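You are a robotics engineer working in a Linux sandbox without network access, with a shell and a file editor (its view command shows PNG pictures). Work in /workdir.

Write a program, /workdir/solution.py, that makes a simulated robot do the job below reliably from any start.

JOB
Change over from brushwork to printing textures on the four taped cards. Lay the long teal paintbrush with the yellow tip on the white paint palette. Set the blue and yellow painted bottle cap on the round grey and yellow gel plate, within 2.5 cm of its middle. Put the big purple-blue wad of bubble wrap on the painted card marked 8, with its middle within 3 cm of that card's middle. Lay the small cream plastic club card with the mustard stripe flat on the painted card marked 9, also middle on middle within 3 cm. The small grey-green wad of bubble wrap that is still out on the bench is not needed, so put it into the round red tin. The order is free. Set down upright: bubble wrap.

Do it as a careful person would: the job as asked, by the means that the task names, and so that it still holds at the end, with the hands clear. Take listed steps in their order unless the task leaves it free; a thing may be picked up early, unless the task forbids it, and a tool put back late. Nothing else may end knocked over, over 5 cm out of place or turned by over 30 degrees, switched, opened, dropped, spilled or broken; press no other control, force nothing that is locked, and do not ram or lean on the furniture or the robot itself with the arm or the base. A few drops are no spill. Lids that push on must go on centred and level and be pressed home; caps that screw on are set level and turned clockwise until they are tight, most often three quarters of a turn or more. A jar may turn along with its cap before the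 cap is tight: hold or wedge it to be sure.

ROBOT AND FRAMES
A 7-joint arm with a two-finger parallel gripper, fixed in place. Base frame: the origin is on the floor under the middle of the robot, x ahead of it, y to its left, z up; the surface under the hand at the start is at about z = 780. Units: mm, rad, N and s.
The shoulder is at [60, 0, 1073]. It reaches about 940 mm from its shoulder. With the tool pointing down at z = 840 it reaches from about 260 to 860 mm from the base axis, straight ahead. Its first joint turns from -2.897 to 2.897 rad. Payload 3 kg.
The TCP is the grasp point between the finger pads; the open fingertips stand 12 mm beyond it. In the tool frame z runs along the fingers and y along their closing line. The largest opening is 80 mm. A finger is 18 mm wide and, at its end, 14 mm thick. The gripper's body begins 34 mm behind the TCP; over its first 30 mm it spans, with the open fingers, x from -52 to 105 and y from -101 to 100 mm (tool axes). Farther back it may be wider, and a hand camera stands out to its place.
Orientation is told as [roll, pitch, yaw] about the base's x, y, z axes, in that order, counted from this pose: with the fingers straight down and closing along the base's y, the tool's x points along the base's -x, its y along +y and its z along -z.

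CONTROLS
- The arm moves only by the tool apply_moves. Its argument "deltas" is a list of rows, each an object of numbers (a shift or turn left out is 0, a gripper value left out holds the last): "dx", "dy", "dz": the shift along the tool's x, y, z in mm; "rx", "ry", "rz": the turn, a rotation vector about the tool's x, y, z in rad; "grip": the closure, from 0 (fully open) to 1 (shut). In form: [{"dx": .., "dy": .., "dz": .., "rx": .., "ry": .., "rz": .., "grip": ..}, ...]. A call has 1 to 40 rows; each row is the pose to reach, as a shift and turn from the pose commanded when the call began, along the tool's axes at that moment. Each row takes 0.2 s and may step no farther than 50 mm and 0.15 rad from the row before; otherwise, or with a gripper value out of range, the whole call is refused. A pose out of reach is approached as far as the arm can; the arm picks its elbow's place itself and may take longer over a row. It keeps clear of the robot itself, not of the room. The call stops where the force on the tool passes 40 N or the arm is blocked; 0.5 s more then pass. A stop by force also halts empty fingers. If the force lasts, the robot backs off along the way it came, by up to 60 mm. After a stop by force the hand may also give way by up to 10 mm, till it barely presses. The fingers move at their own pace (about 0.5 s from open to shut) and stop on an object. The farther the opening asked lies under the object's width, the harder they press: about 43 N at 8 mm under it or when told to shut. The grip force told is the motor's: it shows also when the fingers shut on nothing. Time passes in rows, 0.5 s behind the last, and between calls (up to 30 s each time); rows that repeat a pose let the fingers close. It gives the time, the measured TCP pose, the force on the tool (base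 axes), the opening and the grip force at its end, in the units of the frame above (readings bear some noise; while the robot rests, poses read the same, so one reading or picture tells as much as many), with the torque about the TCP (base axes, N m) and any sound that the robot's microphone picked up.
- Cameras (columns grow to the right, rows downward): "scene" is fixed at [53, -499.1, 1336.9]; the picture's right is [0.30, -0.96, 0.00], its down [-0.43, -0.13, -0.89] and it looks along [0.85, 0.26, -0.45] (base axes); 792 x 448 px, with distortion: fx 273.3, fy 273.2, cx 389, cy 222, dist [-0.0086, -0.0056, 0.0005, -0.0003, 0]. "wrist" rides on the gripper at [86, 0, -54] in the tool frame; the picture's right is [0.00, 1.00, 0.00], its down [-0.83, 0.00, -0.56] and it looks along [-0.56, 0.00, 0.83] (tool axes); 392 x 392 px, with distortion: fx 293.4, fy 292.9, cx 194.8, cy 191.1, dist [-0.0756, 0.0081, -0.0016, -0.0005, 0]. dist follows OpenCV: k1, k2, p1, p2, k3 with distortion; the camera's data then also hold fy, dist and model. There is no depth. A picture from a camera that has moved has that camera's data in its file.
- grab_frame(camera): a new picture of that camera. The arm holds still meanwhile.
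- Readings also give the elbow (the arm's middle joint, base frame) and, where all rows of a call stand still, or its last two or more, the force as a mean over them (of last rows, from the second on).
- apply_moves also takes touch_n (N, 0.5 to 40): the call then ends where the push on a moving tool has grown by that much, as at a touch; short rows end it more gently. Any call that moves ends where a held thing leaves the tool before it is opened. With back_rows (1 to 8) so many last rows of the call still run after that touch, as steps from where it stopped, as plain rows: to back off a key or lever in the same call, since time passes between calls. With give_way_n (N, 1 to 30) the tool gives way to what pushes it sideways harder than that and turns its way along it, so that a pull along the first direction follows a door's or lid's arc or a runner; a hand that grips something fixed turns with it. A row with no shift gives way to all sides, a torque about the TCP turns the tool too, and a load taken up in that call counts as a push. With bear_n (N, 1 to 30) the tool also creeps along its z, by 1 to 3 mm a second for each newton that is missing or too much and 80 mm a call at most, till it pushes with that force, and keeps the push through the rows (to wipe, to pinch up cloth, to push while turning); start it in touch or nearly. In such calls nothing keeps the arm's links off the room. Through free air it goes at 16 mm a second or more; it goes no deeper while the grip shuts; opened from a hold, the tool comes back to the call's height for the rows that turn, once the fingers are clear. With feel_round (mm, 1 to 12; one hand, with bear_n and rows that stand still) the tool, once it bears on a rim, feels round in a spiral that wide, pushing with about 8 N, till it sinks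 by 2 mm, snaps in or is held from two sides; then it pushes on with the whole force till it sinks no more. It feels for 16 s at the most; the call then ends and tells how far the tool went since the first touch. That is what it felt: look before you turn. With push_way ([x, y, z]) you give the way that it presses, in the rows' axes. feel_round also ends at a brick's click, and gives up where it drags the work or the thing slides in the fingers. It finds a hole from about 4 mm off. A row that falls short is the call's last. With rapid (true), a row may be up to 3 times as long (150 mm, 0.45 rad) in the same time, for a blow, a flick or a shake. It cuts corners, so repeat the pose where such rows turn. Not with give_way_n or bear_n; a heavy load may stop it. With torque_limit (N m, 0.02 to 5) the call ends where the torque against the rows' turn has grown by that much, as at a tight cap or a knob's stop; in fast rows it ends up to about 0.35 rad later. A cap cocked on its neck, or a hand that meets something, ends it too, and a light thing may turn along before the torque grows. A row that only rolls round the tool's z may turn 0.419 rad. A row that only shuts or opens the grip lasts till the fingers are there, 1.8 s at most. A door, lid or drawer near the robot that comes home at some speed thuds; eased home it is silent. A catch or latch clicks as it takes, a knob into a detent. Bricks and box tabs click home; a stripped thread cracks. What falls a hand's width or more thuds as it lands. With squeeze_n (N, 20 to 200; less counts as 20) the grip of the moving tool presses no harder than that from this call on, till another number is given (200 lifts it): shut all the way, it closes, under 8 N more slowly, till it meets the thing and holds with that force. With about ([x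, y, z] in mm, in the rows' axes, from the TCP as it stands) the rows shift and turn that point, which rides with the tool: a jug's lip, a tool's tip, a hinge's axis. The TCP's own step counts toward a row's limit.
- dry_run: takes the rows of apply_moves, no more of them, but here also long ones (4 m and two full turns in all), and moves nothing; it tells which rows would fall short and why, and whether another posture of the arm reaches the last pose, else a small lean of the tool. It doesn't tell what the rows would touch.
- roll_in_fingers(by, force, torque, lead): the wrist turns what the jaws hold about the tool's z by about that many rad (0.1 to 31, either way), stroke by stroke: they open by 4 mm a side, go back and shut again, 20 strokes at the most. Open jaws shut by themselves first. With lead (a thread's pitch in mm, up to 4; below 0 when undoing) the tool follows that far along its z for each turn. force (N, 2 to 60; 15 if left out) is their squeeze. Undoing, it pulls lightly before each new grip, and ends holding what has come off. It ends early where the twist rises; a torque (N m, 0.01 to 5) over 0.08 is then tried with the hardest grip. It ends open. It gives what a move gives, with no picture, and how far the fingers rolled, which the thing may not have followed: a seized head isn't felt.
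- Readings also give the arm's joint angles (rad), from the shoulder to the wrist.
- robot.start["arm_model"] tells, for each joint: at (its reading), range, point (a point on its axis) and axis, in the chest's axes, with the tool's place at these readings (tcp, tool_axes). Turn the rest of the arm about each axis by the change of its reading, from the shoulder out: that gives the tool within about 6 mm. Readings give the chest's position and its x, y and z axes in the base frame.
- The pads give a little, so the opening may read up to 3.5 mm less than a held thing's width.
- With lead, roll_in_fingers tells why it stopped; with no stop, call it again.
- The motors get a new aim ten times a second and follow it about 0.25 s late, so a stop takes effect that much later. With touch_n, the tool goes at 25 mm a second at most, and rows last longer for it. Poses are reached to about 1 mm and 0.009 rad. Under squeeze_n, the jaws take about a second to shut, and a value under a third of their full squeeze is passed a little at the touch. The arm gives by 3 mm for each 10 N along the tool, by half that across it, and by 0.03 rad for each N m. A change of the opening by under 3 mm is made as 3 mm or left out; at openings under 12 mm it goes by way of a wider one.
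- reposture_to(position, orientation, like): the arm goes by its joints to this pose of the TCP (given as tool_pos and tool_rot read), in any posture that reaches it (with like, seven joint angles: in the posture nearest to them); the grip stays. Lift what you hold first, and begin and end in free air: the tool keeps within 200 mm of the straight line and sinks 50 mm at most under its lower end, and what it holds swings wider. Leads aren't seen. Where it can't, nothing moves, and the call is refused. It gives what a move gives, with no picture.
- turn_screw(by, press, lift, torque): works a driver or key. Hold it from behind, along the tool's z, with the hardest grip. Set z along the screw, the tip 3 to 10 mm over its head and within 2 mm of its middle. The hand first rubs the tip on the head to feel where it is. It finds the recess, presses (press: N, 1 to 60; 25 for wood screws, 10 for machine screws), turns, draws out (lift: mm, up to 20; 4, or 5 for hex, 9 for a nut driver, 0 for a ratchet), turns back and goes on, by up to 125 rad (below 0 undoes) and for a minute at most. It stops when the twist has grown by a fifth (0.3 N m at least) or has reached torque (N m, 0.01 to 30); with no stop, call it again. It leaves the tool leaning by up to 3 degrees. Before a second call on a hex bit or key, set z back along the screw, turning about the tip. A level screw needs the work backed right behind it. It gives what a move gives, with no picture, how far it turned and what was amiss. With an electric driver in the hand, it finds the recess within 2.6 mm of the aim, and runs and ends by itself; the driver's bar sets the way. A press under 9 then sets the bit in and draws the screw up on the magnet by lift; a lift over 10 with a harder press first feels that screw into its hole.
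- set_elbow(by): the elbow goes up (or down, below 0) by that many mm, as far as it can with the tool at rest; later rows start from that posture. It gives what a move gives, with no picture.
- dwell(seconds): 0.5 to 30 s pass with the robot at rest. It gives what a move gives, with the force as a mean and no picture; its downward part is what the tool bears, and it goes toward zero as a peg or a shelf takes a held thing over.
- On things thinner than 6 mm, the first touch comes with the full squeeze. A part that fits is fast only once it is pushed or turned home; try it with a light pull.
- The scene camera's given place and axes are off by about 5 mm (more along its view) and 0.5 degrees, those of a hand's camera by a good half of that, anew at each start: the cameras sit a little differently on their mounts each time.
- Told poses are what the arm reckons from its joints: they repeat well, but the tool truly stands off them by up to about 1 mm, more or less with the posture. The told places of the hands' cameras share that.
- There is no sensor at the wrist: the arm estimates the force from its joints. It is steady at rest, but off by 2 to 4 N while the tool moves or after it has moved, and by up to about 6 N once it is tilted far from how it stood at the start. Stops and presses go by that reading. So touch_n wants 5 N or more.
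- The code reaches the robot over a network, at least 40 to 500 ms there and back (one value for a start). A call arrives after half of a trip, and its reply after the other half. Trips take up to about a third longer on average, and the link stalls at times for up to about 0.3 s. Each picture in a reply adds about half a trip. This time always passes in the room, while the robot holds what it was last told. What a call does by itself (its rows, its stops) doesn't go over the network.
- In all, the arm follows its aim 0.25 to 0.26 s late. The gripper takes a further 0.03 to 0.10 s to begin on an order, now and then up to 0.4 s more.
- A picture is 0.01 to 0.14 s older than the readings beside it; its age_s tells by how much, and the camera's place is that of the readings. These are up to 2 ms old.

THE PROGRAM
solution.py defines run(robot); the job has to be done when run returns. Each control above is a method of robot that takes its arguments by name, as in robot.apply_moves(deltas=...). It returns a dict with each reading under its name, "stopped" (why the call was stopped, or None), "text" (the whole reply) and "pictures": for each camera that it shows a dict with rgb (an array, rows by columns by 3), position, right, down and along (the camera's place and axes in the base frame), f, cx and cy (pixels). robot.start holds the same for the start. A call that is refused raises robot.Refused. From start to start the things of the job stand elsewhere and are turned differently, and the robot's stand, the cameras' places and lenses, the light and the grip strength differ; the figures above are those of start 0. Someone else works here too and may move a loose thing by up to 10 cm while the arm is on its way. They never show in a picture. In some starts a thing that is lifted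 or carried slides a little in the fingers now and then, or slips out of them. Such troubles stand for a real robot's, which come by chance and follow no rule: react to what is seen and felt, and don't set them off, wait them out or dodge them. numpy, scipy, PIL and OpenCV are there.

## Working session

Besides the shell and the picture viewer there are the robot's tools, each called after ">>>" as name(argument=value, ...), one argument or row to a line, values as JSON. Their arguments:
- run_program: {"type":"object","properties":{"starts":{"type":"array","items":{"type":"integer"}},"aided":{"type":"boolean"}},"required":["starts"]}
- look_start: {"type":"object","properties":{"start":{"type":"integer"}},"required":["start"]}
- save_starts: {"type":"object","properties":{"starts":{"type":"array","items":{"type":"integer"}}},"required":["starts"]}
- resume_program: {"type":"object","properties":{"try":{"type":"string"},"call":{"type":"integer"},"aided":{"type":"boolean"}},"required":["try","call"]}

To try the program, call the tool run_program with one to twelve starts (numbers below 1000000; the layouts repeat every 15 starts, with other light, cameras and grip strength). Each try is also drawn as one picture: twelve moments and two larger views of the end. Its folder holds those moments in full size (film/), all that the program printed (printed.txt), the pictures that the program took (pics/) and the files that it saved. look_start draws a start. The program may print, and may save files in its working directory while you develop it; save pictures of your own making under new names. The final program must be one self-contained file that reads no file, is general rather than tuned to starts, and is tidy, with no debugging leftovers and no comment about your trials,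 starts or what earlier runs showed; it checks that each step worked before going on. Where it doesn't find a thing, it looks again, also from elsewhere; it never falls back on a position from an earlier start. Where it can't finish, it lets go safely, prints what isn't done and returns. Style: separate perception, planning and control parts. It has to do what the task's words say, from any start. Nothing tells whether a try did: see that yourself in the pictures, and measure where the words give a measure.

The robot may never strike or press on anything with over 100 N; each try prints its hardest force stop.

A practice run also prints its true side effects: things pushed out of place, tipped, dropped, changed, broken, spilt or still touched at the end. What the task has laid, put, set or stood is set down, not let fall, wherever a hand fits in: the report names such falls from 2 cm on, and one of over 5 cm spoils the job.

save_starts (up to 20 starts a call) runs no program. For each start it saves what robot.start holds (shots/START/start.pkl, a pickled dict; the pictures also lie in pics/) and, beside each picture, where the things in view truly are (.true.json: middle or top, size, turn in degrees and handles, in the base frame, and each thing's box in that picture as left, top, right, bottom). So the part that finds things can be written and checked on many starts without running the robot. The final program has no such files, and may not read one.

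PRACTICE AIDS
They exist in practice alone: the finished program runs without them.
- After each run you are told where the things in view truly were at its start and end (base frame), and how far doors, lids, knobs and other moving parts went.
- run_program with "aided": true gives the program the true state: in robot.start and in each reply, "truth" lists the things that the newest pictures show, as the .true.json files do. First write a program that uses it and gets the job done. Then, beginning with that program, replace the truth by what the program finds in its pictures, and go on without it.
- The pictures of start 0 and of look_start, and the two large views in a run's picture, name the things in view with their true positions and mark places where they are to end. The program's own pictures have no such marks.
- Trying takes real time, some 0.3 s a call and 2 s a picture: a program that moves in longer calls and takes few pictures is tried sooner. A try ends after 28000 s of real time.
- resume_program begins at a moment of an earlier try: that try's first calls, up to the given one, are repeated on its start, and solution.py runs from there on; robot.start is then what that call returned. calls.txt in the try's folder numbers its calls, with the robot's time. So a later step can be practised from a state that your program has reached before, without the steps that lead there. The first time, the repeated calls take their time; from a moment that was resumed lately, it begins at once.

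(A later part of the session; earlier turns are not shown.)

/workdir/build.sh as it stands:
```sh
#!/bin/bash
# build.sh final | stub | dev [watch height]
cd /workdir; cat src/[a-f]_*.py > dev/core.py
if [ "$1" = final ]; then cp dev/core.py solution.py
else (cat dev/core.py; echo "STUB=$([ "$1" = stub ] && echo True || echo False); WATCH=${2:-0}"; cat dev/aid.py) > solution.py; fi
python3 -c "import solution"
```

>>> run_program(
  starts=[105,106,107,108,109,110,111,112,113,114],
)

```text
start 105: the program ran to its end; ended at 2381 s after 1385 calls; force stops 0; side effects: paint cap tipped; wrap green on the floor; paint cap was dropped, not set down; picture: runs/040_start105/film.png
truly, at the start (base frame, mm): round paintbrush middle [682.0, 92.0, 787.0], turned 75.0 degrees; paint palette middle [675.0, 247.0, 788.0], turned -89.0 degrees; large painted bottle cap middle [449.0, 432.0, 784.0], turned -19.0 degrees; round gel plate middle [824.0, 265.0, 784.0], turned -90.0 degrees; blue bubble wrap wad middle [470.0, 161.0, 823.0], turned -89.0 degrees; number 8 card top [825.0, 93.0, 782.0], turned -90.0 degrees; green bubble wrap wad middle [413.0, 322.0, 817.0], turned 20.0 degrees; red scrap tin middle [416.0, -172.0, 819.0], turned -18.0 degrees; plastic club card middle [380.0, 137.0, 797.0], turned -90.0 degrees; number 9 card top [728.0, -62.0, 782.0], turned -90.0 degrees; purple stencil middle [470.0, -175.0, 845.0], turned -1.0 degrees; grey bubble wrap wad middle [425.0, -131.0, 821.0], turned -12.0 degrees; teal pliers middle [471.0, 67.0, 784.0], turned -105.0 degrees; pliers handle middle [487.0, 82.0, 784.0], turned to 4.4 degrees (shut 0.0, open 40.0)
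truly, at the end (base frame, mm): round paintbrush middle [674.0, 253.0, 798.0], turned -8.0 degrees; paint palette middle [675.0, 248.0, 788.0], turned -90.0 degrees; large painted bottle cap middle [765.0, 277.0, 786.0], turned 128.0 degrees; round gel plate middle [824.0, 265.0, 784.0], turned -90.0 degrees; blue bubble wrap wad middle [825.0, 95.0, 825.0], turned -88.0 degrees; number 8 card top [825.0, 93.0, 782.0], turned -90.0 degrees; green bubble wrap wad middle [-146.0, 236.0, 13.0], turned -111.0 degrees; red scrap tin middle [416.0, -172.0, 819.0], turned -18.0 degrees; plastic club card middle [727.0, -65.0, 783.0], turned 90.0 degrees; number 9 card top [728.0, -62.0, 782.0], turned -90.0 degrees; water mister pump middle [836.0, -209.0, 915.0], slid to -0.0 (shut 0.0, open 6.0); water mister middle [836.0, -209.0, 842.0], turned 110.0 degrees; centre tape strip middle [776.0, 12.0, 782.0], turned -90.0 degrees; right tape strip middle [790.0, -134.0, 782.0], turned -90.0 degrees; painted card sheet middle [771.0, 6.0, 782.0], turned -90.0 degrees; middle tape strip middle [799.0, 16.0, 782.0], turned -90.0 degrees
truly, parts that move: pliers handle turns from 0 (shut) to 40 (open) degrees: 4.4 at the start, 4.4 to 4.4 on the way, 4.4 at the end; punch button slides from 0 (shut) to 4 (open) mm: -0 at the start, -0 to -0 on the way, -0 at the end; water mister pump slides from 0 (shut) to 6 (open) mm: -0 at the start, -0 to -0 on the way, -0 at the end; date stamp handle slides from 0 (shut) to 12 (open) mm: -0 at the start, -0 to -0 on the way, -0 at the end; brayer roller turns from 0 (shut) to 360 (open) degrees: -0.1 at the start, -0.1 to -0.1 on the way, -0.1 at the end; front art card turns from 0 (shut) to -138 (open) degrees: 0 at the start, 0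 to 0 on the way, 0 at the end
grey-green wad: it slipped out of the fingers
grey-green wad: it slipped out of the fingers
grey-green wad: it slipped out of the fingers
bottle cap: it slipped out of the fingers
bottle cap: the bottle cap is no longer seen where it stood
bottle cap: the fingers did not come down beside it
club card: the club card is no longer seen where it stood
grey-green wad: it slipped out of the fingers
grey-green wad: there is no room for the hand
grey-green wad: it slipped out of the fingers
bottle cap: the fingers did not come down beside it
bottle cap: the fingers did not come down beside it
bottle cap: the fingers did not come down beside it
grey-green wad: the grey-green wad was not found
grey-green wad: the grey-green wad was not found
grey-green wad: the grey-green wad was not found
bottle cap: the fingers did not come down beside it
bottle cap: the fingers did not come down beside it
bottle cap: the fingers did not come down beside it
Not done: the grey-green wad to the red tin, since the grey-green wad was not found.
Not done: the bottle cap to the gel plate, since the fingers did not come down beside it.

start 106: the program ran to its end; ended at 677 s after 378 calls; force stops 0; side effects: none; picture: runs/040_start106/film.png
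truly, at the start (base frame, mm): round paintbrush middle [632.0, 92.0, 787.0], turned 75.0 degrees; paint palette middle [625.0, 246.0, 788.0], turned -89.0 degrees; large painted bottle cap middle [242.0, 239.0, 784.0], turned 38.0 degrees; round gel plate middle [774.0, 265.0, 784.0], turned -90.0 degrees; blue bubble wrap wad middle [365.0, 288.0, 823.0], turned 137.0 degrees; number 8 card top [775.0, 93.0, 782.0], turned -90.0 degrees; green bubble wrap wad middle [324.0, 482.0, 817.0], turned -35.0 degrees; red scrap tin middle [387.0, -238.0, 819.0], turned -121.0 degrees; plastic club card middle [330.0, 137.0, 797.0], turned -90.0 degrees; number 9 card top [678.0, -62.0, 782.0], turned -90.0 degrees; black marker middle [503.0, 302.0, 788.0], turned -137.0 degrees; ochre paint tube cap middle [563.0, 360.0, 799.0], turned 118.0 degrees; pliers handle middle [437.0, 82.0, 784.0], turned to 4.4 degrees (shut 0.0, open 40.0); white paper scrap middle [554.0, 404.0, 780.0], its own corners [[520.0, 408.0, 780.0], [528.0, 344.0, 780.0], [583.0, 420.0, 780.0], [583.0, 447.0, 780.0]], 100% lying open; teal pliers middle [421.0, 67.0, 784.0], turned -105.0 degrees; black ink pad lid middle [544.0, 476.0, 794.0], turned -138.0 degrees
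truly, at the end (base frame, mm): round paintbrush middle [623.0, 249.0, 798.0], turned 1.0 degrees; paint palette middle [625.0, 246.0, 788.0], turned -89.0 degrees; large painted bottle cap middle [773.0, 267.0, 791.0], turned 169.0 degrees; round gel plate middle [774.0, 265.0, 784.0], turned -90.0 degrees; blue bubble wrap wad middle [775.0, 94.0, 825.0], turned 137.0 degrees; number 8 card top [775.0, 93.0, 782.0], turned -90.0 degrees; green bubble wrap wad middle [376.0, -215.0, 821.0], turned 84.0 degrees; red scrap tin middle [387.0, -238.0, 819.0], turned -121.0 degrees; plastic club card middle [677.0, -59.0, 783.0], turned 90.0 degrees; number 9 card top [678.0, -62.0, 782.0], turned -90.0 degrees; water mister pump middle [786.0, -209.0, 915.0], slid to -0.0 (shut 0.0, open 6.0); water mister middle [786.0, -209.0, 842.0], turned 110.0 degrees; right tape strip middle [740.0, -134.0, 782.0], turned -90.0 degrees; blue paper offcut middle [731.0, -237.0, 782.0], its own corners [[674.0, -205.0, 782.0], [673.0, -273.0, 782.0], [786.0, -273.0, 782.0], [781.0, -181.0, 782.0]], 100% lying open; wooden spool middle [844.0, -218.0, 799.0], turned 25.0 degrees; short flat brush middle [721.0, -254.0, 785.0], turned -158.0 degrees
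truly, parts that move: pliers handle turns from 0 (shut) to 40 (open) degrees: 4.4 at the start, 4.4 to 4.4 on the way, 4.4 at the end; water mister pump slides from 0 (shut) to 6 (open) mm: -0 at the start, -0 to -0 on the way, -0 at the end; punch button slides from 0 (shut) to 4 (open) mm: -0 at the start, -0 to -0 on the way, -0 at the end; front art card turns from 0 (shut) to -138 (open) degrees: 0 at the start, 0 to 0 on the way, 0 at the end; brayer roller turns from 0 (shut) to 360 (open) degrees: -0.1 at the start, -0.1 to -0.1 on the way, -0.1 at the end; date stamp handle slides from 0 (shut) to 12 (open) mm: -0 at the start, -0 to -0 on the way, -0 at the end
bottle cap: the fingers did not close on it
All five things were seen in their places.

start 107: the program ran to its end; ended at 605 s after 342 calls; force stops 0; side effects: none; picture: runs/040_start107/film.png
truly, at the start (base frame, mm): round paintbrush middle [632.0, 242.0, 787.0], turned 75.0 degrees; paint palette middle [625.0, 396.0, 788.0], turned -89.0 degrees; large painted bottle cap middle [258.0, 220.0, 784.0], turned -160.0 degrees; round gel plate middle [774.0, 415.0, 784.0], turned -90.0 degrees; blue bubble wrap wad middle [382.0, 167.0, 823.0], turned -3.0 degrees; number 8 card top [775.0, 243.0, 782.0], turned -90.0 degrees; green bubble wrap wad middle [208.0, 596.0, 817.0], turned -168.0 degrees; red scrap tin middle [341.0, -103.0, 819.0], turned 178.0 degrees; plastic club card middle [330.0, 287.0, 797.0], turned -90.0 degrees; number 9 card top [678.0, 88.0, 782.0], turned -90.0 degrees; pliers handle middle [436.0, 237.0, 784.0], turned to 6.9 degrees (shut 0.0, open 40.0); teal pliers middle [421.0, 220.0, 784.0], turned -104.0 degrees; black marker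 middle [503.0, 452.0, 788.0], turned -137.0 degrees
truly, at the end (base frame, mm): round paintbrush middle [624.0, 398.0, 798.0], turned 1.0 degrees; paint palette middle [625.0, 396.0, 788.0], turned -89.0 degrees; large painted bottle cap middle [776.0, 417.0, 791.0], turned -30.0 degrees; round gel plate middle [774.0, 415.0, 784.0], turned -90.0 degrees; blue bubble wrap wad middle [778.0, 243.0, 825.0], turned 138.0 degrees; number 8 card top [775.0, 243.0, 782.0], turned -90.0 degrees; green bubble wrap wad middle [363.0, -87.0, 821.0], turned 104.0 degrees; red scrap tin middle [341.0, -103.0, 819.0], turned 178.0 degrees; plastic club card middle [680.0, 86.0, 783.0], turned 90.0 degrees; number 9 card top [678.0, 88.0, 782.0], turned -90.0 degrees; water mister pump middle [786.0, -59.0, 915.0], slid to -0.0 (shut 0.0, open 6.0); water mister middle [786.0, -59.0, 842.0], turned 110.0 degrees; right tape strip middle [740.0, 16.0, 782.0], turned -90.0 degrees; wooden spool middle [844.0, -68.0, 799.0], turned 25.0 degrees; blue paper offcut middle [731.0, -87.0, 782.0], its own corners [[674.0, -55.0, 782.0], [673.0, -123.0, 782.0], [786.0, -123.0, 782.0], [781.0, -31.0, 782.0]], 100% lying open; front art card middle [951.0, -22.0, 846.0], turned to 0.0 degrees (shut 0.0, open -138.0)
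truly, parts that move: pliers handle turns from 0 (shut) to 40 (open) degrees: 6.9 at the start, 6.9 to 6.9 on the way, 6.9 at the end; punch button slides from 0 (shut) to 4 (open) mm: -0 at the start, -0 to -0 on the way, -0 at the end; water mister pump slides from 0 (shut) to 6 (open) mm: -0 at the start, -0 to -0 on the way, -0 at the end; front art card turns from 0 (shut) to -138 (open) degrees: 0 at the start, 0 to 0 on the way, 0 at the end; date stamp handle slides from 0 (shut) to 12 (open) mm: -0 at the start, -0 to -0 on the way, -0 at the end; brayer roller turns from 0 (shut) to 360 (open) degrees: -0.1 at the start, -0.1 to -0.1 on the way, -0.1 at the end
All five things were seen in their places.

start 108: the program ran to its end; ended at 709 s after 337 calls; force stops 0; side effects: none; picture: runs/040_start108/film.png
truly, at the start (base frame, mm): round paintbrush middle [732.0, 142.0, 787.0], turned 75.0 degrees; paint palette middle [725.0, 297.0, 788.0], turned -89.0 degrees; large painted bottle cap middle [429.0, 357.0, 784.0], turned 125.0 degrees; round gel plate middle [874.0, 315.0, 784.0], turned -90.0 degrees; blue bubble wrap wad middle [329.0, 130.0, 823.0], turned 117.0 degrees; number 8 card top [875.0, 143.0, 782.0], turned -90.0 degrees; green bubble wrap wad middle [505.0, 506.0, 817.0], turned 141.0 degrees; red scrap tin middle [386.0, -90.0, 819.0], turned 83.0 degrees; plastic club card middle [430.0, 187.0, 797.0], turned -90.0 degrees; number 9 card top [778.0, -12.0, 782.0], turned -90.0 degrees; pliers handle middle [537.0, 132.0, 784.0], turned to 4.4 degrees (shut 0.0, open 40.0); black marker middle [603.0, 352.0, 788.0], turned -137.0 degrees; teal pliers middle [521.0, 117.0, 784.0], turned -105.0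 degrees; purple stencil middle [379.0, -36.0, 845.0], turned 99.0 degrees; ochre paint tube cap middle [663.0, 410.0, 799.0], turned 118.0 degrees; white paper scrap middle [654.0, 454.0, 780.0], its own corners [[620.0, 459.0, 780.0], [628.0, 394.0, 780.0], [683.0, 470.0, 780.0], [683.0, 497.0, 780.0]], 100% lying open
truly, at the end (base frame, mm): round paintbrush middle [723.0, 299.0, 798.0], turned 1.0 degrees; paint palette middle [725.0, 297.0, 788.0], turned -89.0 degrees; large painted bottle cap middle [861.0, 323.0, 791.0], turned -4.0 degrees; round gel plate middle [874.0, 316.0, 784.0], turned -90.0 degrees; blue bubble wrap wad middle [877.0, 147.0, 825.0], turned -93.0 degrees; number 8 card top [875.0, 143.0, 782.0], turned -90.0 degrees; green bubble wrap wad middle [407.0, -109.0, 821.0], turned -112.0 degrees; red scrap tin middle [386.0, -90.0, 819.0], turned 83.0 degrees; plastic club card middle [780.0, -9.0, 783.0], turned 90.0 degrees; number 9 card top [778.0, -12.0, 782.0], turned -90.0 degrees; water mister pump middle [886.0, -159.0, 915.0], slid to -0.0 (shut 0.0, open 6.0); water mister middle [886.0, -159.0, 842.0], turned 110.0 degrees; centre tape strip middle [826.0, 62.0, 782.0], turned -90.0 degrees; painted card sheet middle [821.0, 56.0, 782.0], turned -90.0 degrees; middle tape strip middle [849.0, 66.0, 782.0], turned -90.0 degrees; right tape strip middle [840.0, -84.0, 782.0], turned -90.0 degrees
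truly, parts that move: pliers handle turns from 0 (shut) to 40 (open) degrees: 4.4 at the start, 4.4 to 4.4 on the way, 4.4 at the end; punch button slides from 0 (shut) to 4 (open) mm: -0 at the start, -0 to -0 on the way, -0 at the end; water mister pump slides from 0 (shut) to 6 (open) mm: -0 at the start, -0 to -0 on the way, -0 at the end; date stamp handle slides from 0 (shut) to 12 (open) mm: -0 at the start, -0 to -0 on the way, -0 at the end
All five things were seen in their places.

start 109: the program ran to its end; ended at 636 s after 378 calls; force stops 0; side effects: none; picture: runs/040_start109/film.png
truly, at the start (base frame, mm): round paintbrush middle [682.0, 192.0, 787.0], turned 75.0 degrees; paint palette middle [675.0, 346.0, 788.0], turned -89.0 degrees; large painted bottle cap middle [315.0, 234.0, 784.0], turned -174.0 degrees; round gel plate middle [824.0, 365.0, 784.0], turned -90.0 degrees; blue bubble wrap wad middle [531.0, 230.0, 823.0], turned 175.0 degrees; number 8 card top [825.0, 193.0, 782.0], turned -90.0 degrees; green bubble wrap wad middle [337.0, 448.0, 817.0], turned 84.0 degrees; red scrap tin middle [327.0, 67.0, 819.0], turned -144.0 degrees; plastic club card middle [380.0, 237.0, 797.0], turned -90.0 degrees; number 9 card top [728.0, 38.0, 782.0], turned -90.0 degrees; black marker middle [553.0, 402.0, 788.0], turned -137.0 degrees; ochre paint tube cap middle [613.0, 460.0, 799.0], turned 118.0 degrees; white paper scrap middle [604.0, 504.0, 780.0], its own corners [[570.0, 508.0, 780.0], [578.0, 444.0, 780.0], [633.0, 520.0, 780.0], [633.0, 547.0, 780.0]], 100% lying open; black ink pad lid middle [594.0, 576.0, 794.0], turned -138.0 degrees; black ink pad middle [594.0, 576.0, 787.0], turned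 -138.0 degrees; pliers handle middle [487.0, 182.0, 784.0], turned to 4.4 degrees (shut 0.0, open 40.0)
truly, at the end (base frame, mm): round paintbrush middle [674.0, 345.0, 798.0], turned -179.0 degrees; paint palette middle [675.0, 346.0, 788.0], turned -89.0 degrees; large painted bottle cap middle [826.0, 353.0, 791.0], turned -61.0 degrees; round gel plate middle [824.0, 365.0, 784.0], turned -90.0 degrees; blue bubble wrap wad middle [826.0, 195.0, 825.0], turned 172.0 degrees; number 8 card top [825.0, 193.0, 782.0], turned -90.0 degrees; green bubble wrap wad middle [321.0, 78.0, 821.0], turned 88.0 degrees; red scrap tin middle [327.0, 67.0, 819.0], turned -144.0 degrees; plastic club card middle [728.0, 35.0, 783.0], turned 90.0 degrees; number 9 card top [728.0, 38.0, 782.0], turned -90.0 degrees; water mister pump middle [836.0, -109.0, 915.0], slid to -0.0 (shut 0.0, open 6.0); water mister middle [836.0, -109.0, 842.0], turned 110.0 degrees; centre tape strip middle [776.0, 112.0, 782.0], turned -90.0 degrees; right tape strip middle [790.0, -34.0, 782.0], turned -90.0 degrees; painted card sheet middle [771.0, 106.0, 782.0], turned -90.0 degrees; middle tape strip middle [799.0, 116.0, 782.0], turned -90.0 degrees
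truly, parts that move: pliers handle turns from 0 (shut) to 40 (open) degrees: 4.4 at the start, 4.4 to 4.4 on the way, 4.4 at the end; punch button slides from 0 (shut) to 4 (open) mm: -0 at the start, -0 to -0 on the way, -0 at the end; water mister pump slides from 0 (shut) to 6 (open) mm: -0 at the start, -0 to -0 on the way, -0 at the end; date stamp handle slides from 0 (shut) to 12 (open) mm: -0 at the start, -0 to -0 on the way, -0 at the end
grey-green wad: a move was refused: it found no way there; nothing moved
All five things were seen in their places.

start 110: the program ran to its end; ended at 723 s after 371 calls; force stops 0; side effects: none; picture: runs/040_start110/film.png
truly, at the start (base frame, mm): round paintbrush middle [682.0, 92.0, 787.0], turned 75.0 degrees; paint palette middle [675.0, 246.0, 788.0], turned -89.0 degrees; large painted bottle cap middle [388.0, 75.0, 784.0], turned -82.0 degrees; round gel plate middle [824.0, 265.0, 784.0], turned -90.0 degrees; blue bubble wrap wad middle [428.0, 163.0, 823.0], turned -88.0 degrees; number 8 card top [825.0, 93.0, 782.0], turned -90.0 degrees; green bubble wrap wad middle [338.0, 375.0, 817.0], turned -140.0 degrees; red scrap tin middle [485.0, -193.0, 819.0], turned -166.0 degrees; plastic club card middle [367.0, 139.0, 797.0], turned -83.0 degrees; number 9 card top [728.0, -62.0, 782.0], turned -90.0 degrees; teal pliers middle [476.0, 71.0, 784.0], turned -109.0 degrees; pliers handle middle [493.0, 86.0, 784.0], turned to 4.3 degrees (shut 0.0, open 40.0); purple stencil middle [437.0, -219.0, 845.0], turned -149.0 degrees; washi tape roll middle [380.0, 150.0, 788.0], turned -90.0 degrees; bottom tape strip middle [688.0, 13.0, 783.0], turned -90.0 degrees; grey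 bubble wrap wad middle [499.0, -233.0, 821.0], turned -160.0 degrees
truly, at the end (base frame, mm): round paintbrush middle [680.0, 246.0, 798.0], turned 1.0 degrees; paint palette middle [675.0, 246.0, 788.0], turned -89.0 degrees; large painted bottle cap middle [824.0, 265.0, 791.0], turned -31.0 degrees; round gel plate middle [824.0, 265.0, 784.0], turned -90.0 degrees; blue bubble wrap wad middle [826.0, 94.0, 825.0], turned -82.0 degrees; number 8 card top [825.0, 93.0, 782.0], turned -90.0 degrees; green bubble wrap wad middle [490.0, -167.0, 821.0], turned 133.0 degrees; red scrap tin middle [485.0, -193.0, 819.0], turned -166.0 degrees; plastic club card middle [728.0, -65.0, 783.0], turned 90.0 degrees; number 9 card top [728.0, -62.0, 782.0], turned -90.0 degrees; water mister pump middle [836.0, -209.0, 915.0], slid to -0.0 (shut 0.0, open 6.0); water mister middle [836.0, -209.0, 842.0], turned 110.0 degrees; right tape strip middle [790.0, -134.0, 782.0], turned -90.0 degrees; centre tape strip middle [776.0, 12.0, 782.0], turned -90.0 degrees; middle tape strip middle [799.0, 16.0, 782.0], turned -90.0 degrees; painted card sheet middle [771.0, 6.0, 782.0], turned -90.0 degrees
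truly, parts that move: pliers handle turns from 0 (shut) to 40 (open) degrees: 4.3 at the start, 4.3 to 4.3 on the way, 4.3 at the end; punch button slides from 0 (shut) to 4 (open) mm: -0 at the start, -0 to -0 on the way, -0 at the end; water mister pump slides from 0 (shut) to 6 (open) mm: -0 at the start, -0 to -0 on the way, -0 at the end; date stamp handle slides from 0 (shut) to 12 (open) mm: -0 at the start, -0 to -0 on the way, -0 at the end; brayer roller turns from 0 (shut) to 360 (open) degrees: -0.1 at the start, -0.1 to -0.1 on the way, -0.1 at the end
purple-blue wad: it slipped out of the fingers
All five things were seen in their places.

start 111: the program ran to its end; ended at 555 s after 337 calls; force stops 0; side effects: none; picture: runs/040_start111/film.png
truly, at the start (base frame, mm): round paintbrush middle [632.0, 242.0, 787.0], turned 75.0 degrees; paint palette middle [625.0, 396.0, 788.0], turned -89.0 degrees; large painted bottle cap middle [309.0, 536.0, 784.0], turned 149.0 degrees; round gel plate middle [774.0, 415.0, 784.0], turned -90.0 degrees; blue bubble wrap wad middle [440.0, 286.0, 823.0], turned 46.0 degrees; number 8 card top [775.0, 243.0, 782.0], turned -90.0 degrees; green bubble wrap wad middle [346.0, 424.0, 817.0], turned 128.0 degrees; red scrap tin middle [403.0, -83.0, 819.0], turned -54.0 degrees; plastic club card middle [330.0, 287.0, 797.0], turned -90.0 degrees; number 9 card top [678.0, 88.0, 782.0], turned -90.0 degrees; grey bubble wrap wad middle [434.0, -55.0, 821.0], turned -48.0 degrees; purple stencil middle [445.0, -118.0, 845.0], turned -38.0 degrees; teal pliers middle [421.0, 217.0, 784.0], turned -105.0 degrees; pliers handle middle [437.0, 232.0, 784.0], turned to 4.4 degrees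 (shut 0.0, open 40.0); bottom tape strip middle [638.0, 163.0, 783.0], turned -90.0 degrees; water mister pump middle [786.0, -59.0, 915.0], slid to -0.0 (shut 0.0, open 6.0)
truly, at the end (base frame, mm): round paintbrush middle [624.0, 397.0, 798.0], turned 1.0 degrees; paint palette middle [625.0, 396.0, 788.0], turned -89.0 degrees; large painted bottle cap middle [765.0, 418.0, 791.0], turned 79.0 degrees; round gel plate middle [774.0, 415.0, 784.0], turned -90.0 degrees; blue bubble wrap wad middle [777.0, 243.0, 825.0], turned 47.0 degrees; number 8 card top [775.0, 243.0, 782.0], turned -90.0 degrees; green bubble wrap wad middle [387.0, -82.0, 821.0], turned 81.0 degrees; red scrap tin middle [403.0, -83.0, 819.0], turned -54.0 degrees; plastic club card middle [677.0, 89.0, 783.0], turned 90.0 degrees; number 9 card top [678.0, 88.0, 782.0], turned -90.0 degrees; water mister pump middle [786.0, -59.0, 915.0], slid to -0.0 (shut 0.0, open 6.0); water mister middle [786.0, -59.0, 842.0], turned 110.0 degrees; centre tape strip middle [726.0, 162.0, 782.0], turned -90.0 degrees; painted card sheet middle [721.0, 156.0, 782.0], turned -90.0 degrees; middle tape strip middle [749.0, 166.0, 782.0], turned -90.0 degrees; right tape strip middle [740.0, 16.0, 782.0], turned -90.0 degrees
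truly, parts that move: pliers handle turns from 0 (shut) to 40 (open) degrees: 4.4 at the start, 4.4 to 4.4 on the way, 4.4 at the end; water mister pump slides from 0 (shut) to 6 (open) mm: -0 at the start, -0 to -0 on the way, -0 at the end; punch button slides from 0 (shut) to 4 (open) mm: -0 at the start, -0 to -0 on the way, -0 at the end; front art card turns from 0 (shut) to -138 (open) degrees: 0 at the start, 0 to 0 on the way, 0 at the end; date stamp handle slides from 0 (shut) to 12 (open) mm: -0 at the start, -0 to -0 on the way, -0 at the end; brayer roller turns from 0 (shut) to 360 (open) degrees: -0.1 at the start, -0.1 to -0.1 on the way, -0.1 at the end
All five things were seen in their places.

start 112: the program ran to its end; ended at 546 s after 338 calls; force stops 0; side effects: none; picture: runs/040_start112/film.png
truly, at the start (base frame, mm): round paintbrush middle [632.0, 242.0, 787.0], turned 75.0 degrees; paint palette middle [625.0, 397.0, 788.0], turned -89.0 degrees; large painted bottle cap middle [364.0, 501.0, 784.0], turned -18.0 degrees; round gel plate middle [774.0, 415.0, 784.0], turned -90.0 degrees; blue bubble wrap wad middle [458.0, 301.0, 823.0], turned -36.0 degrees; number 8 card top [775.0, 243.0, 782.0], turned -90.0 degrees; green bubble wrap wad middle [227.0, 312.0, 817.0], turned -39.0 degrees; red scrap tin middle [298.0, 137.0, 819.0], turned 94.0 degrees; plastic club card middle [330.0, 287.0, 797.0], turned -90.0 degrees; number 9 card top [678.0, 88.0, 782.0], turned -90.0 degrees; purple stencil middle [280.0, 188.0, 845.0], turned 111.0 degrees; grey bubble wrap wad middle [256.0, 129.0, 821.0], turned 100.0 degrees; teal pliers middle [421.0, 217.0, 784.0], turned -105.0 degrees; pliers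 handle middle [437.0, 232.0, 784.0], turned to 4.4 degrees (shut 0.0, open 40.0); bottom tape strip middle [638.0, 163.0, 783.0], turned -90.0 degrees; water mister pump middle [786.0, -59.0, 915.0], slid to -0.0 (shut 0.0, open 6.0)
truly, at the end (base frame, mm): round paintbrush middle [624.0, 398.0, 798.0], turned -179.0 degrees; paint palette middle [625.0, 397.0, 788.0], turned -89.0 degrees; large painted bottle cap middle [774.0, 416.0, 791.0], turned 179.0 degrees; round gel plate middle [774.0, 416.0, 784.0], turned -90.0 degrees; blue bubble wrap wad middle [762.0, 249.0, 825.0], turned -6.0 degrees; number 8 card top [775.0, 243.0, 782.0], turned -90.0 degrees; green bubble wrap wad middle [320.0, 135.0, 821.0], turned -118.0 degrees; red scrap tin middle [298.0, 137.0, 819.0], turned 94.0 degrees; plastic club card middle [676.0, 87.0, 783.0], turned 91.0 degrees; number 9 card top [678.0, 88.0, 782.0], turned -90.0 degrees; water mister pump middle [786.0, -59.0, 915.0], slid to -0.0 (shut 0.0, open 6.0); water mister middle [786.0, -59.0, 842.0], turned 110.0 degrees; centre tape strip middle [726.0, 162.0, 782.0], turned -90.0 degrees; painted card sheet middle [721.0, 156.0, 782.0], turned -90.0 degrees; middle tape strip middle [749.0, 166.0, 782.0], turned -90.0 degrees; right tape strip middle [740.0, 16.0, 782.0], turned -90.0 degrees
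truly, parts that move: pliers handle turns from 0 (shut) to 40 (open) degrees: 4.4 at the start, 4.4 to 4.4 on the way, 4.4 at the end; water mister pump slides from 0 (shut) to 6 (open) mm: -0 at the start, -0 to -0 on the way, -0 at the end; punch button slides from 0 (shut) to 4 (open) mm: -0 at the start, -0 to -0 on the way, -0 at the end; front art card turns from 0 (shut) to -138 (open) degrees: 0 at the start, 0 to 0 on the way, 0 at the end; date stamp handle slides from 0 (shut) to 12 (open) mm: -0 at the start, -0 to -0 on the way, -0 at the end; brayer roller turns from 0 (shut) to 360 (open) degrees: -0.1 at the start, -0.1 to -0.1 on the way, -0.1 at the end
All five things were seen in their places.

start 113: the program ran to its end; ended at 637 s after 373 calls; force stops 0; side effects: none; picture: runs/040_start113/film.png
truly, at the start (base frame, mm): round paintbrush middle [682.0, 192.0, 787.0], turned 75.0 degrees; paint palette middle [675.0, 346.0, 788.0], turned -89.0 degrees; large painted bottle cap middle [361.0, 383.0, 784.0], turned -153.0 degrees; round gel plate middle [824.0, 365.0, 784.0], turned -90.0 degrees; blue bubble wrap wad middle [524.0, 297.0, 823.0], turned -168.0 degrees; number 8 card top [825.0, 193.0, 782.0], turned -90.0 degrees; green bubble wrap wad middle [304.0, 283.0, 817.0], turned -18.0 degrees; red scrap tin middle [422.0, -3.0, 819.0], turned 58.0 degrees; plastic club card middle [380.0, 237.0, 797.0], turned -90.0 degrees; number 9 card top [728.0, 38.0, 782.0], turned -90.0 degrees; pliers handle middle [487.0, 182.0, 784.0], turned to 4.4 degrees (shut 0.0, open 40.0); purple stencil middle [438.0, 49.0, 845.0], turned 75.0 degrees; teal pliers middle [471.0, 167.0, 784.0], turned -105.0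 degrees; black marker middle [553.0, 402.0, 788.0], turned -137.0 degrees
truly, at the end (base frame, mm): round paintbrush middle [676.0, 347.0, 798.0], turned -179.0 degrees; paint palette middle [676.0, 346.0, 788.0], turned -89.0 degrees; large painted bottle cap middle [815.0, 363.0, 791.0], turned -91.0 degrees; round gel plate middle [824.0, 365.0, 784.0], turned -90.0 degrees; blue bubble wrap wad middle [834.0, 191.0, 825.0], turned 173.0 degrees; number 8 card top [825.0, 193.0, 782.0], turned -90.0 degrees; green bubble wrap wad middle [440.0, -17.0, 821.0], turned -138.0 degrees; red scrap tin middle [422.0, -3.0, 819.0], turned 58.0 degrees; plastic club card middle [727.0, 40.0, 783.0], turned 90.0 degrees; number 9 card top [728.0, 38.0, 782.0], turned -90.0 degrees; water mister pump middle [836.0, -109.0, 915.0], slid to -0.0 (shut 0.0, open 6.0); water mister middle [836.0, -109.0, 842.0], turned 110.0 degrees; centre tape strip middle [776.0, 112.0, 782.0], turned -90.0 degrees; painted card sheet middle [771.0, 106.0, 782.0], turned -90.0 degrees; middle tape strip middle [799.0, 116.0, 782.0], turned -90.0 degrees; right tape strip middle [790.0, -34.0, 782.0], turned -90.0 degrees
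truly, parts that move: pliers handle turns from 0 (shut) to 40 (open) degrees: 4.4 at the start, 4.4 to 4.4 on the way, 4.4 at the end; punch button slides from 0 (shut) to 4 (open) mm: -0 at the start, -0 to -0 on the way, -0 at the end; water mister pump slides from 0 (shut) to 6 (open) mm: -0 at the start, -0 to -0 on the way, -0 at the end; date stamp handle slides from 0 (shut) to 12 (open) mm: -0 at the start, -0 to -0 on the way, -0 at the end
purple-blue wad: the purple-blue wad is no longer seen where it stood
All five things were seen in their places.

start 114: the program ran to its end; ended at 717 s after 373 calls; force stops 0; side effects: none; picture: runs/040_start114/film.png
truly, at the start (base frame, mm): round paintbrush middle [732.0, 42.0, 787.0], turned 75.0 degrees; paint palette middle [725.0, 197.0, 788.0], turned -89.0 degrees; large painted bottle cap middle [377.0, 206.0, 784.0], turned 141.0 degrees; round gel plate middle [874.0, 215.0, 784.0], turned -90.0 degrees; blue bubble wrap wad middle [577.0, 127.0, 823.0], turned -165.0 degrees; number 8 card top [875.0, 43.0, 782.0], turned -90.0 degrees; green bubble wrap wad middle [495.0, 148.0, 817.0], turned 106.0 degrees; red scrap tin middle [405.0, -256.0, 819.0], turned 7.0 degrees; plastic club card middle [430.0, 87.0, 797.0], turned -90.0 degrees; number 9 card top [778.0, -112.0, 782.0], turned -90.0 degrees; black marker middle [603.0, 252.0, 788.0], turned -137.0 degrees; black ink pad lid middle [643.0, 426.0, 794.0], turned -138.0 degrees; black ink pad middle [643.0, 426.0, 787.0], turned -138.0 degrees; ochre paint tube cap middle [663.0, 310.0, 799.0], turned 118.0 degrees; white paper scrap middle [654.0, 354.0, 780.0], its own corners [[620.0, 359.0, 780.0],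 [628.0, 294.0, 780.0], [683.0, 370.0, 780.0], [683.0, 397.0, 780.0]], 100% lying open; punch button middle [712.0, 393.0, 808.0], slid to -0.0 (shut 0.0, open 4.0)
truly, at the end (base frame, mm): round paintbrush middle [725.0, 196.0, 798.0], turned -179.0 degrees; paint palette middle [725.0, 197.0, 788.0], turned -89.0 degrees; large painted bottle cap middle [865.0, 212.0, 791.0], turned -8.0 degrees; round gel plate middle [874.0, 216.0, 784.0], turned -90.0 degrees; blue bubble wrap wad middle [872.0, 43.0, 825.0], turned -175.0 degrees; number 8 card top [875.0, 43.0, 782.0], turned -90.0 degrees; green bubble wrap wad middle [413.0, -267.0, 821.0], turned 29.0 degrees; red scrap tin middle [405.0, -256.0, 819.0], turned 7.0 degrees; plastic club card middle [777.0, -114.0, 783.0], turned 90.0 degrees; number 9 card top [778.0, -112.0, 782.0], turned -90.0 degrees; water mister pump middle [886.0, -259.0, 915.0], slid to -0.0 (shut 0.0, open 6.0); water mister middle [886.0, -259.0, 842.0], turned 110.0 degrees; centre tape strip middle [826.0, -38.0, 782.0], turned -90.0 degrees; right tape strip middle [840.0, -184.0, 782.0], turned -90.0 degrees; painted card sheet middle [821.0, -44.0, 782.0], turned -90.0 degrees; middle tape strip middle [849.0, -34.0, 782.0], turned -90.0 degrees
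truly, parts that move: punch button slides from 0 (shut) to 4 (open) mm: -0 at the start, -0 to -0 on the way, -0 at the end; pliers handle turns from 0 (shut) to 40 (open) degrees: 4.4 at the start, 4.4 to 4.4 on the way, 4.4 at the end; date stamp handle slides from 0 (shut) to 12 (open) mm: -0 at the start, -0 to -0 on the way, -0 at the end; water mister pump slides from 0 (shut) to 6 (open) mm: -0 at the start, -0 to -0 on the way, -0 at the end
purple-blue wad: the purple-blue wad is no longer seen where it stood
All five things were seen in their places.
```

View /workdir/runs/040_start105/film.png

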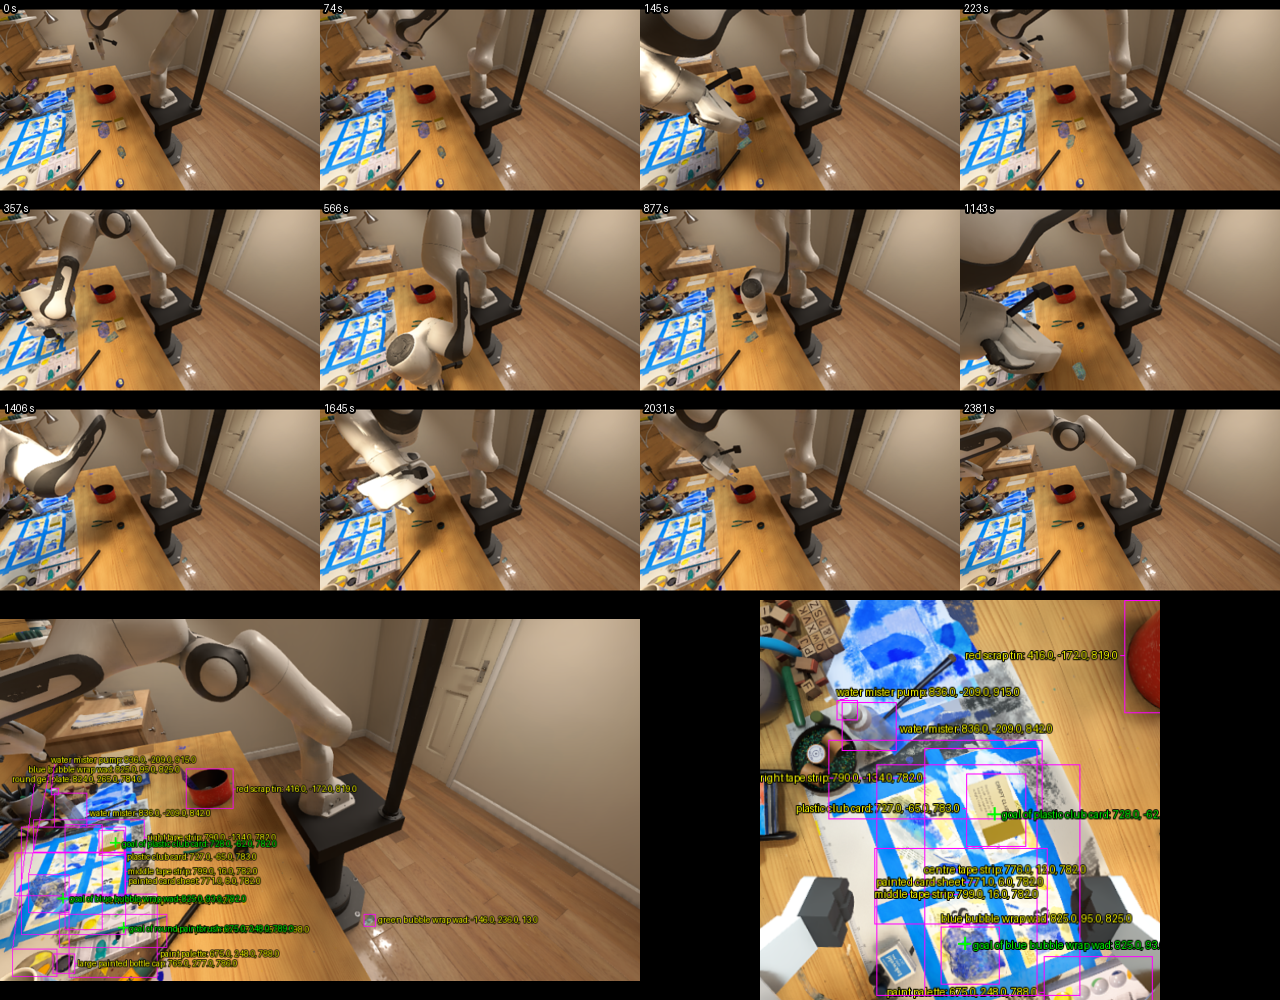

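```bash
cd /workdir
ls runs/040_start105 | head; ls runs/040_start105/pics | wc -l; sed -n 55,135p runs/040_start105/calls.txt | cut -c1-220
```

```text
calls.txt
film
film.png
pics
printed.txt
solution.py
1194
55 118.8 s apply_moves
56 121.0 s apply_moves
57 123.2 s apply_moves
58 124.7 s apply_moves
59 126.1 s apply_moves
60 129.1 s reposture_to
61 129.4 s grab_frame
62 130.8 s apply_moves
63 131.2 s grab_frame
64 132.6 s apply_moves
65 132.9 s grab_frame
66 134.3 s apply_moves
67 134.6 s grab_frame
68 136.0 s apply_moves
69 136.3 s grab_frame
70 144.9 s reposture_to
71 145.2 s grab_frame
72 146.6 s apply_moves
73 146.9 s grab_frame
74 148.3 s apply_moves
75 148.6 s grab_frame
76 150.0 s apply_moves
77 150.4 s grab_frame
78 151.7 s apply_moves
79 152.1 s grab_frame
80 156.9 s reposture_to
81 157.2 s grab_frame
82 159.4 s apply_moves
83 159.7 s grab_frame
84 161.1 s apply_moves
85 161.4 s grab_frame
86 162.8 s apply_moves
87 163.1 s grab_frame
88 164.7 s apply_moves
89 165.0 s grab_frame
90 174.4 s reposture_to
91 174.8 s grab_frame
92 177.0 s apply_moves
93 177.3 s grab_frame
94 178.7 s apply_moves
95 179.0 s grab_frame
96 180.4 s apply_moves
97 180.7 s grab_frame
98 182.1 s apply_moves
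99 182.4 s grab_frame
100 187.7 s reposture_to
101 189.3 s apply_moves
102 189.7 s grab_frame
103 192.7 s apply_moves
104 196.7 s apply_moves
105 199.6 s apply_moves
106 202.4 s apply_moves
107 203.7 s apply_moves
108 204.9 s apply_moves
109 206.7 s apply_moves
110 208.2 s apply_moves
111 210.8 s apply_moves
112 212.2 s apply_moves
113 214.6 s reposture_to
114 214.9 s grab_frame
115 216.5 s apply_moves
116 216.8 s grab_frame
117 218.9 s apply_moves
118 219.2 s grab_frame
119 220.8 s apply_moves
120 221.2 s grab_frame
121 222.6 s apply_moves
122 222.9 s grab_frame
123 234.5 s reposture_to
124 234.8 s grab_frame
125 236.9 s apply_moves
126 237.3 s grab_frame
127 238.7 s apply_moves
128 239.0 s grab_frame
129 240.4 s apply_moves
130 240.8 s grab_frame
131 242.1 s apply_moves
132 242.5 s grab_frame
133 247.6 s reposture_to
134 247.8 s grab_frame
135 249.2 s apply_moves
```

```bash
cd /workdir && ./build.sh dev 0 && du -sh runs && df -h /workdir | tail -1
```

```text
8.4G	runs
/dev/vda        252G  9.8G   72G  13% /
```

>>> run_program(
  starts=[105],
  aided=true,
)

```text
start 105: the program ran to its end; ended at 818 s after 410 calls; force stops 0; side effects: none; picture: runs/041_start105/film.png
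truly, at the start (base frame, mm): round paintbrush middle [682.0, 92.0, 787.0], turned 75.0 degrees; paint palette middle [675.0, 247.0, 788.0], turned -89.0 degrees; large painted bottle cap middle [449.0, 432.0, 784.0], turned -19.0 degrees; round gel plate middle [824.0, 265.0, 784.0], turned -90.0 degrees; blue bubble wrap wad middle [470.0, 161.0, 823.0], turned -89.0 degrees; number 8 card top [825.0, 93.0, 782.0], turned -90.0 degrees; green bubble wrap wad middle [413.0, 322.0, 817.0], turned 20.0 degrees; red scrap tin middle [416.0, -172.0, 819.0], turned -18.0 degrees; plastic club card middle [380.0, 137.0, 797.0], turned -90.0 degrees; number 9 card top [728.0, -62.0, 782.0], turned -90.0 degrees; purple stencil middle [470.0, -175.0, 845.0], turned -1.0 degrees; grey bubble wrap wad middle [425.0, -131.0, 821.0], turned -12.0 degrees; teal pliers middle [471.0, 67.0, 784.0], turned -105.0 degrees; pliers handle middle [487.0, 82.0, 784.0], turned to 4.4 degrees (shut 0.0, open 40.0)
truly, at the end (base frame, mm): round paintbrush middle [672.0, 247.0, 798.0], turned -179.0 degrees; paint palette middle [675.0, 247.0, 788.0], turned -89.0 degrees; large painted bottle cap middle [822.0, 267.0, 791.0], turned 75.0 degrees; round gel plate middle [824.0, 265.0, 784.0], turned -90.0 degrees; blue bubble wrap wad middle [827.0, 96.0, 825.0], turned -88.0 degrees; number 8 card top [825.0, 93.0, 782.0], turned -90.0 degrees; green bubble wrap wad middle [410.0, -181.0, 821.0], turned 29.0 degrees; red scrap tin middle [416.0, -172.0, 819.0], turned -18.0 degrees; plastic club card middle [727.0, -63.0, 783.0], turned 90.0 degrees; number 9 card top [728.0, -62.0, 782.0], turned -90.0 degrees; water mister pump middle [836.0, -209.0, 915.0], slid to -0.0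 (shut 0.0, open 6.0); water mister middle [836.0, -209.0, 842.0], turned 110.0 degrees; right tape strip middle [790.0, -134.0, 782.0], turned -90.0 degrees; blue paper offcut middle [781.0, -236.0, 782.0], its own corners [[724.0, -205.0, 782.0], [723.0, -273.0, 782.0], [836.0, -273.0, 782.0], [831.0, -180.0, 782.0]], 100% lying open; short flat brush middle [771.0, -254.0, 785.0], turned -158.0 degrees; wooden spool middle [894.0, -218.0, 799.0], turned 25.0 degrees
truly, parts that move: pliers handle turns from 0 (shut) to 40 (open) degrees: 4.4 at the start, 4.4 to 4.4 on the way, 4.4 at the end; punch button slides from 0 (shut) to 4 (open) mm: -0 at the start, -0 to -0 on the way, -0 at the end; water mister pump slides from 0 (shut) to 6 (open) mm: -0 at the start, -0 to -0 on the way, -0 at the end; date stamp handle slides from 0 (shut) to 12 (open) mm: -0 at the start, -0 to -0 on the way, -0 at the end; brayer roller turns from 0 (shut) to 360 (open) degrees: -0.1 at the start, -0.1 to -0.1 on the way, -0.1 at the end
bottle cap: the fingers did not close on it
club card: the club card is no longer seen where it stood
All five things were seen in their places.
```

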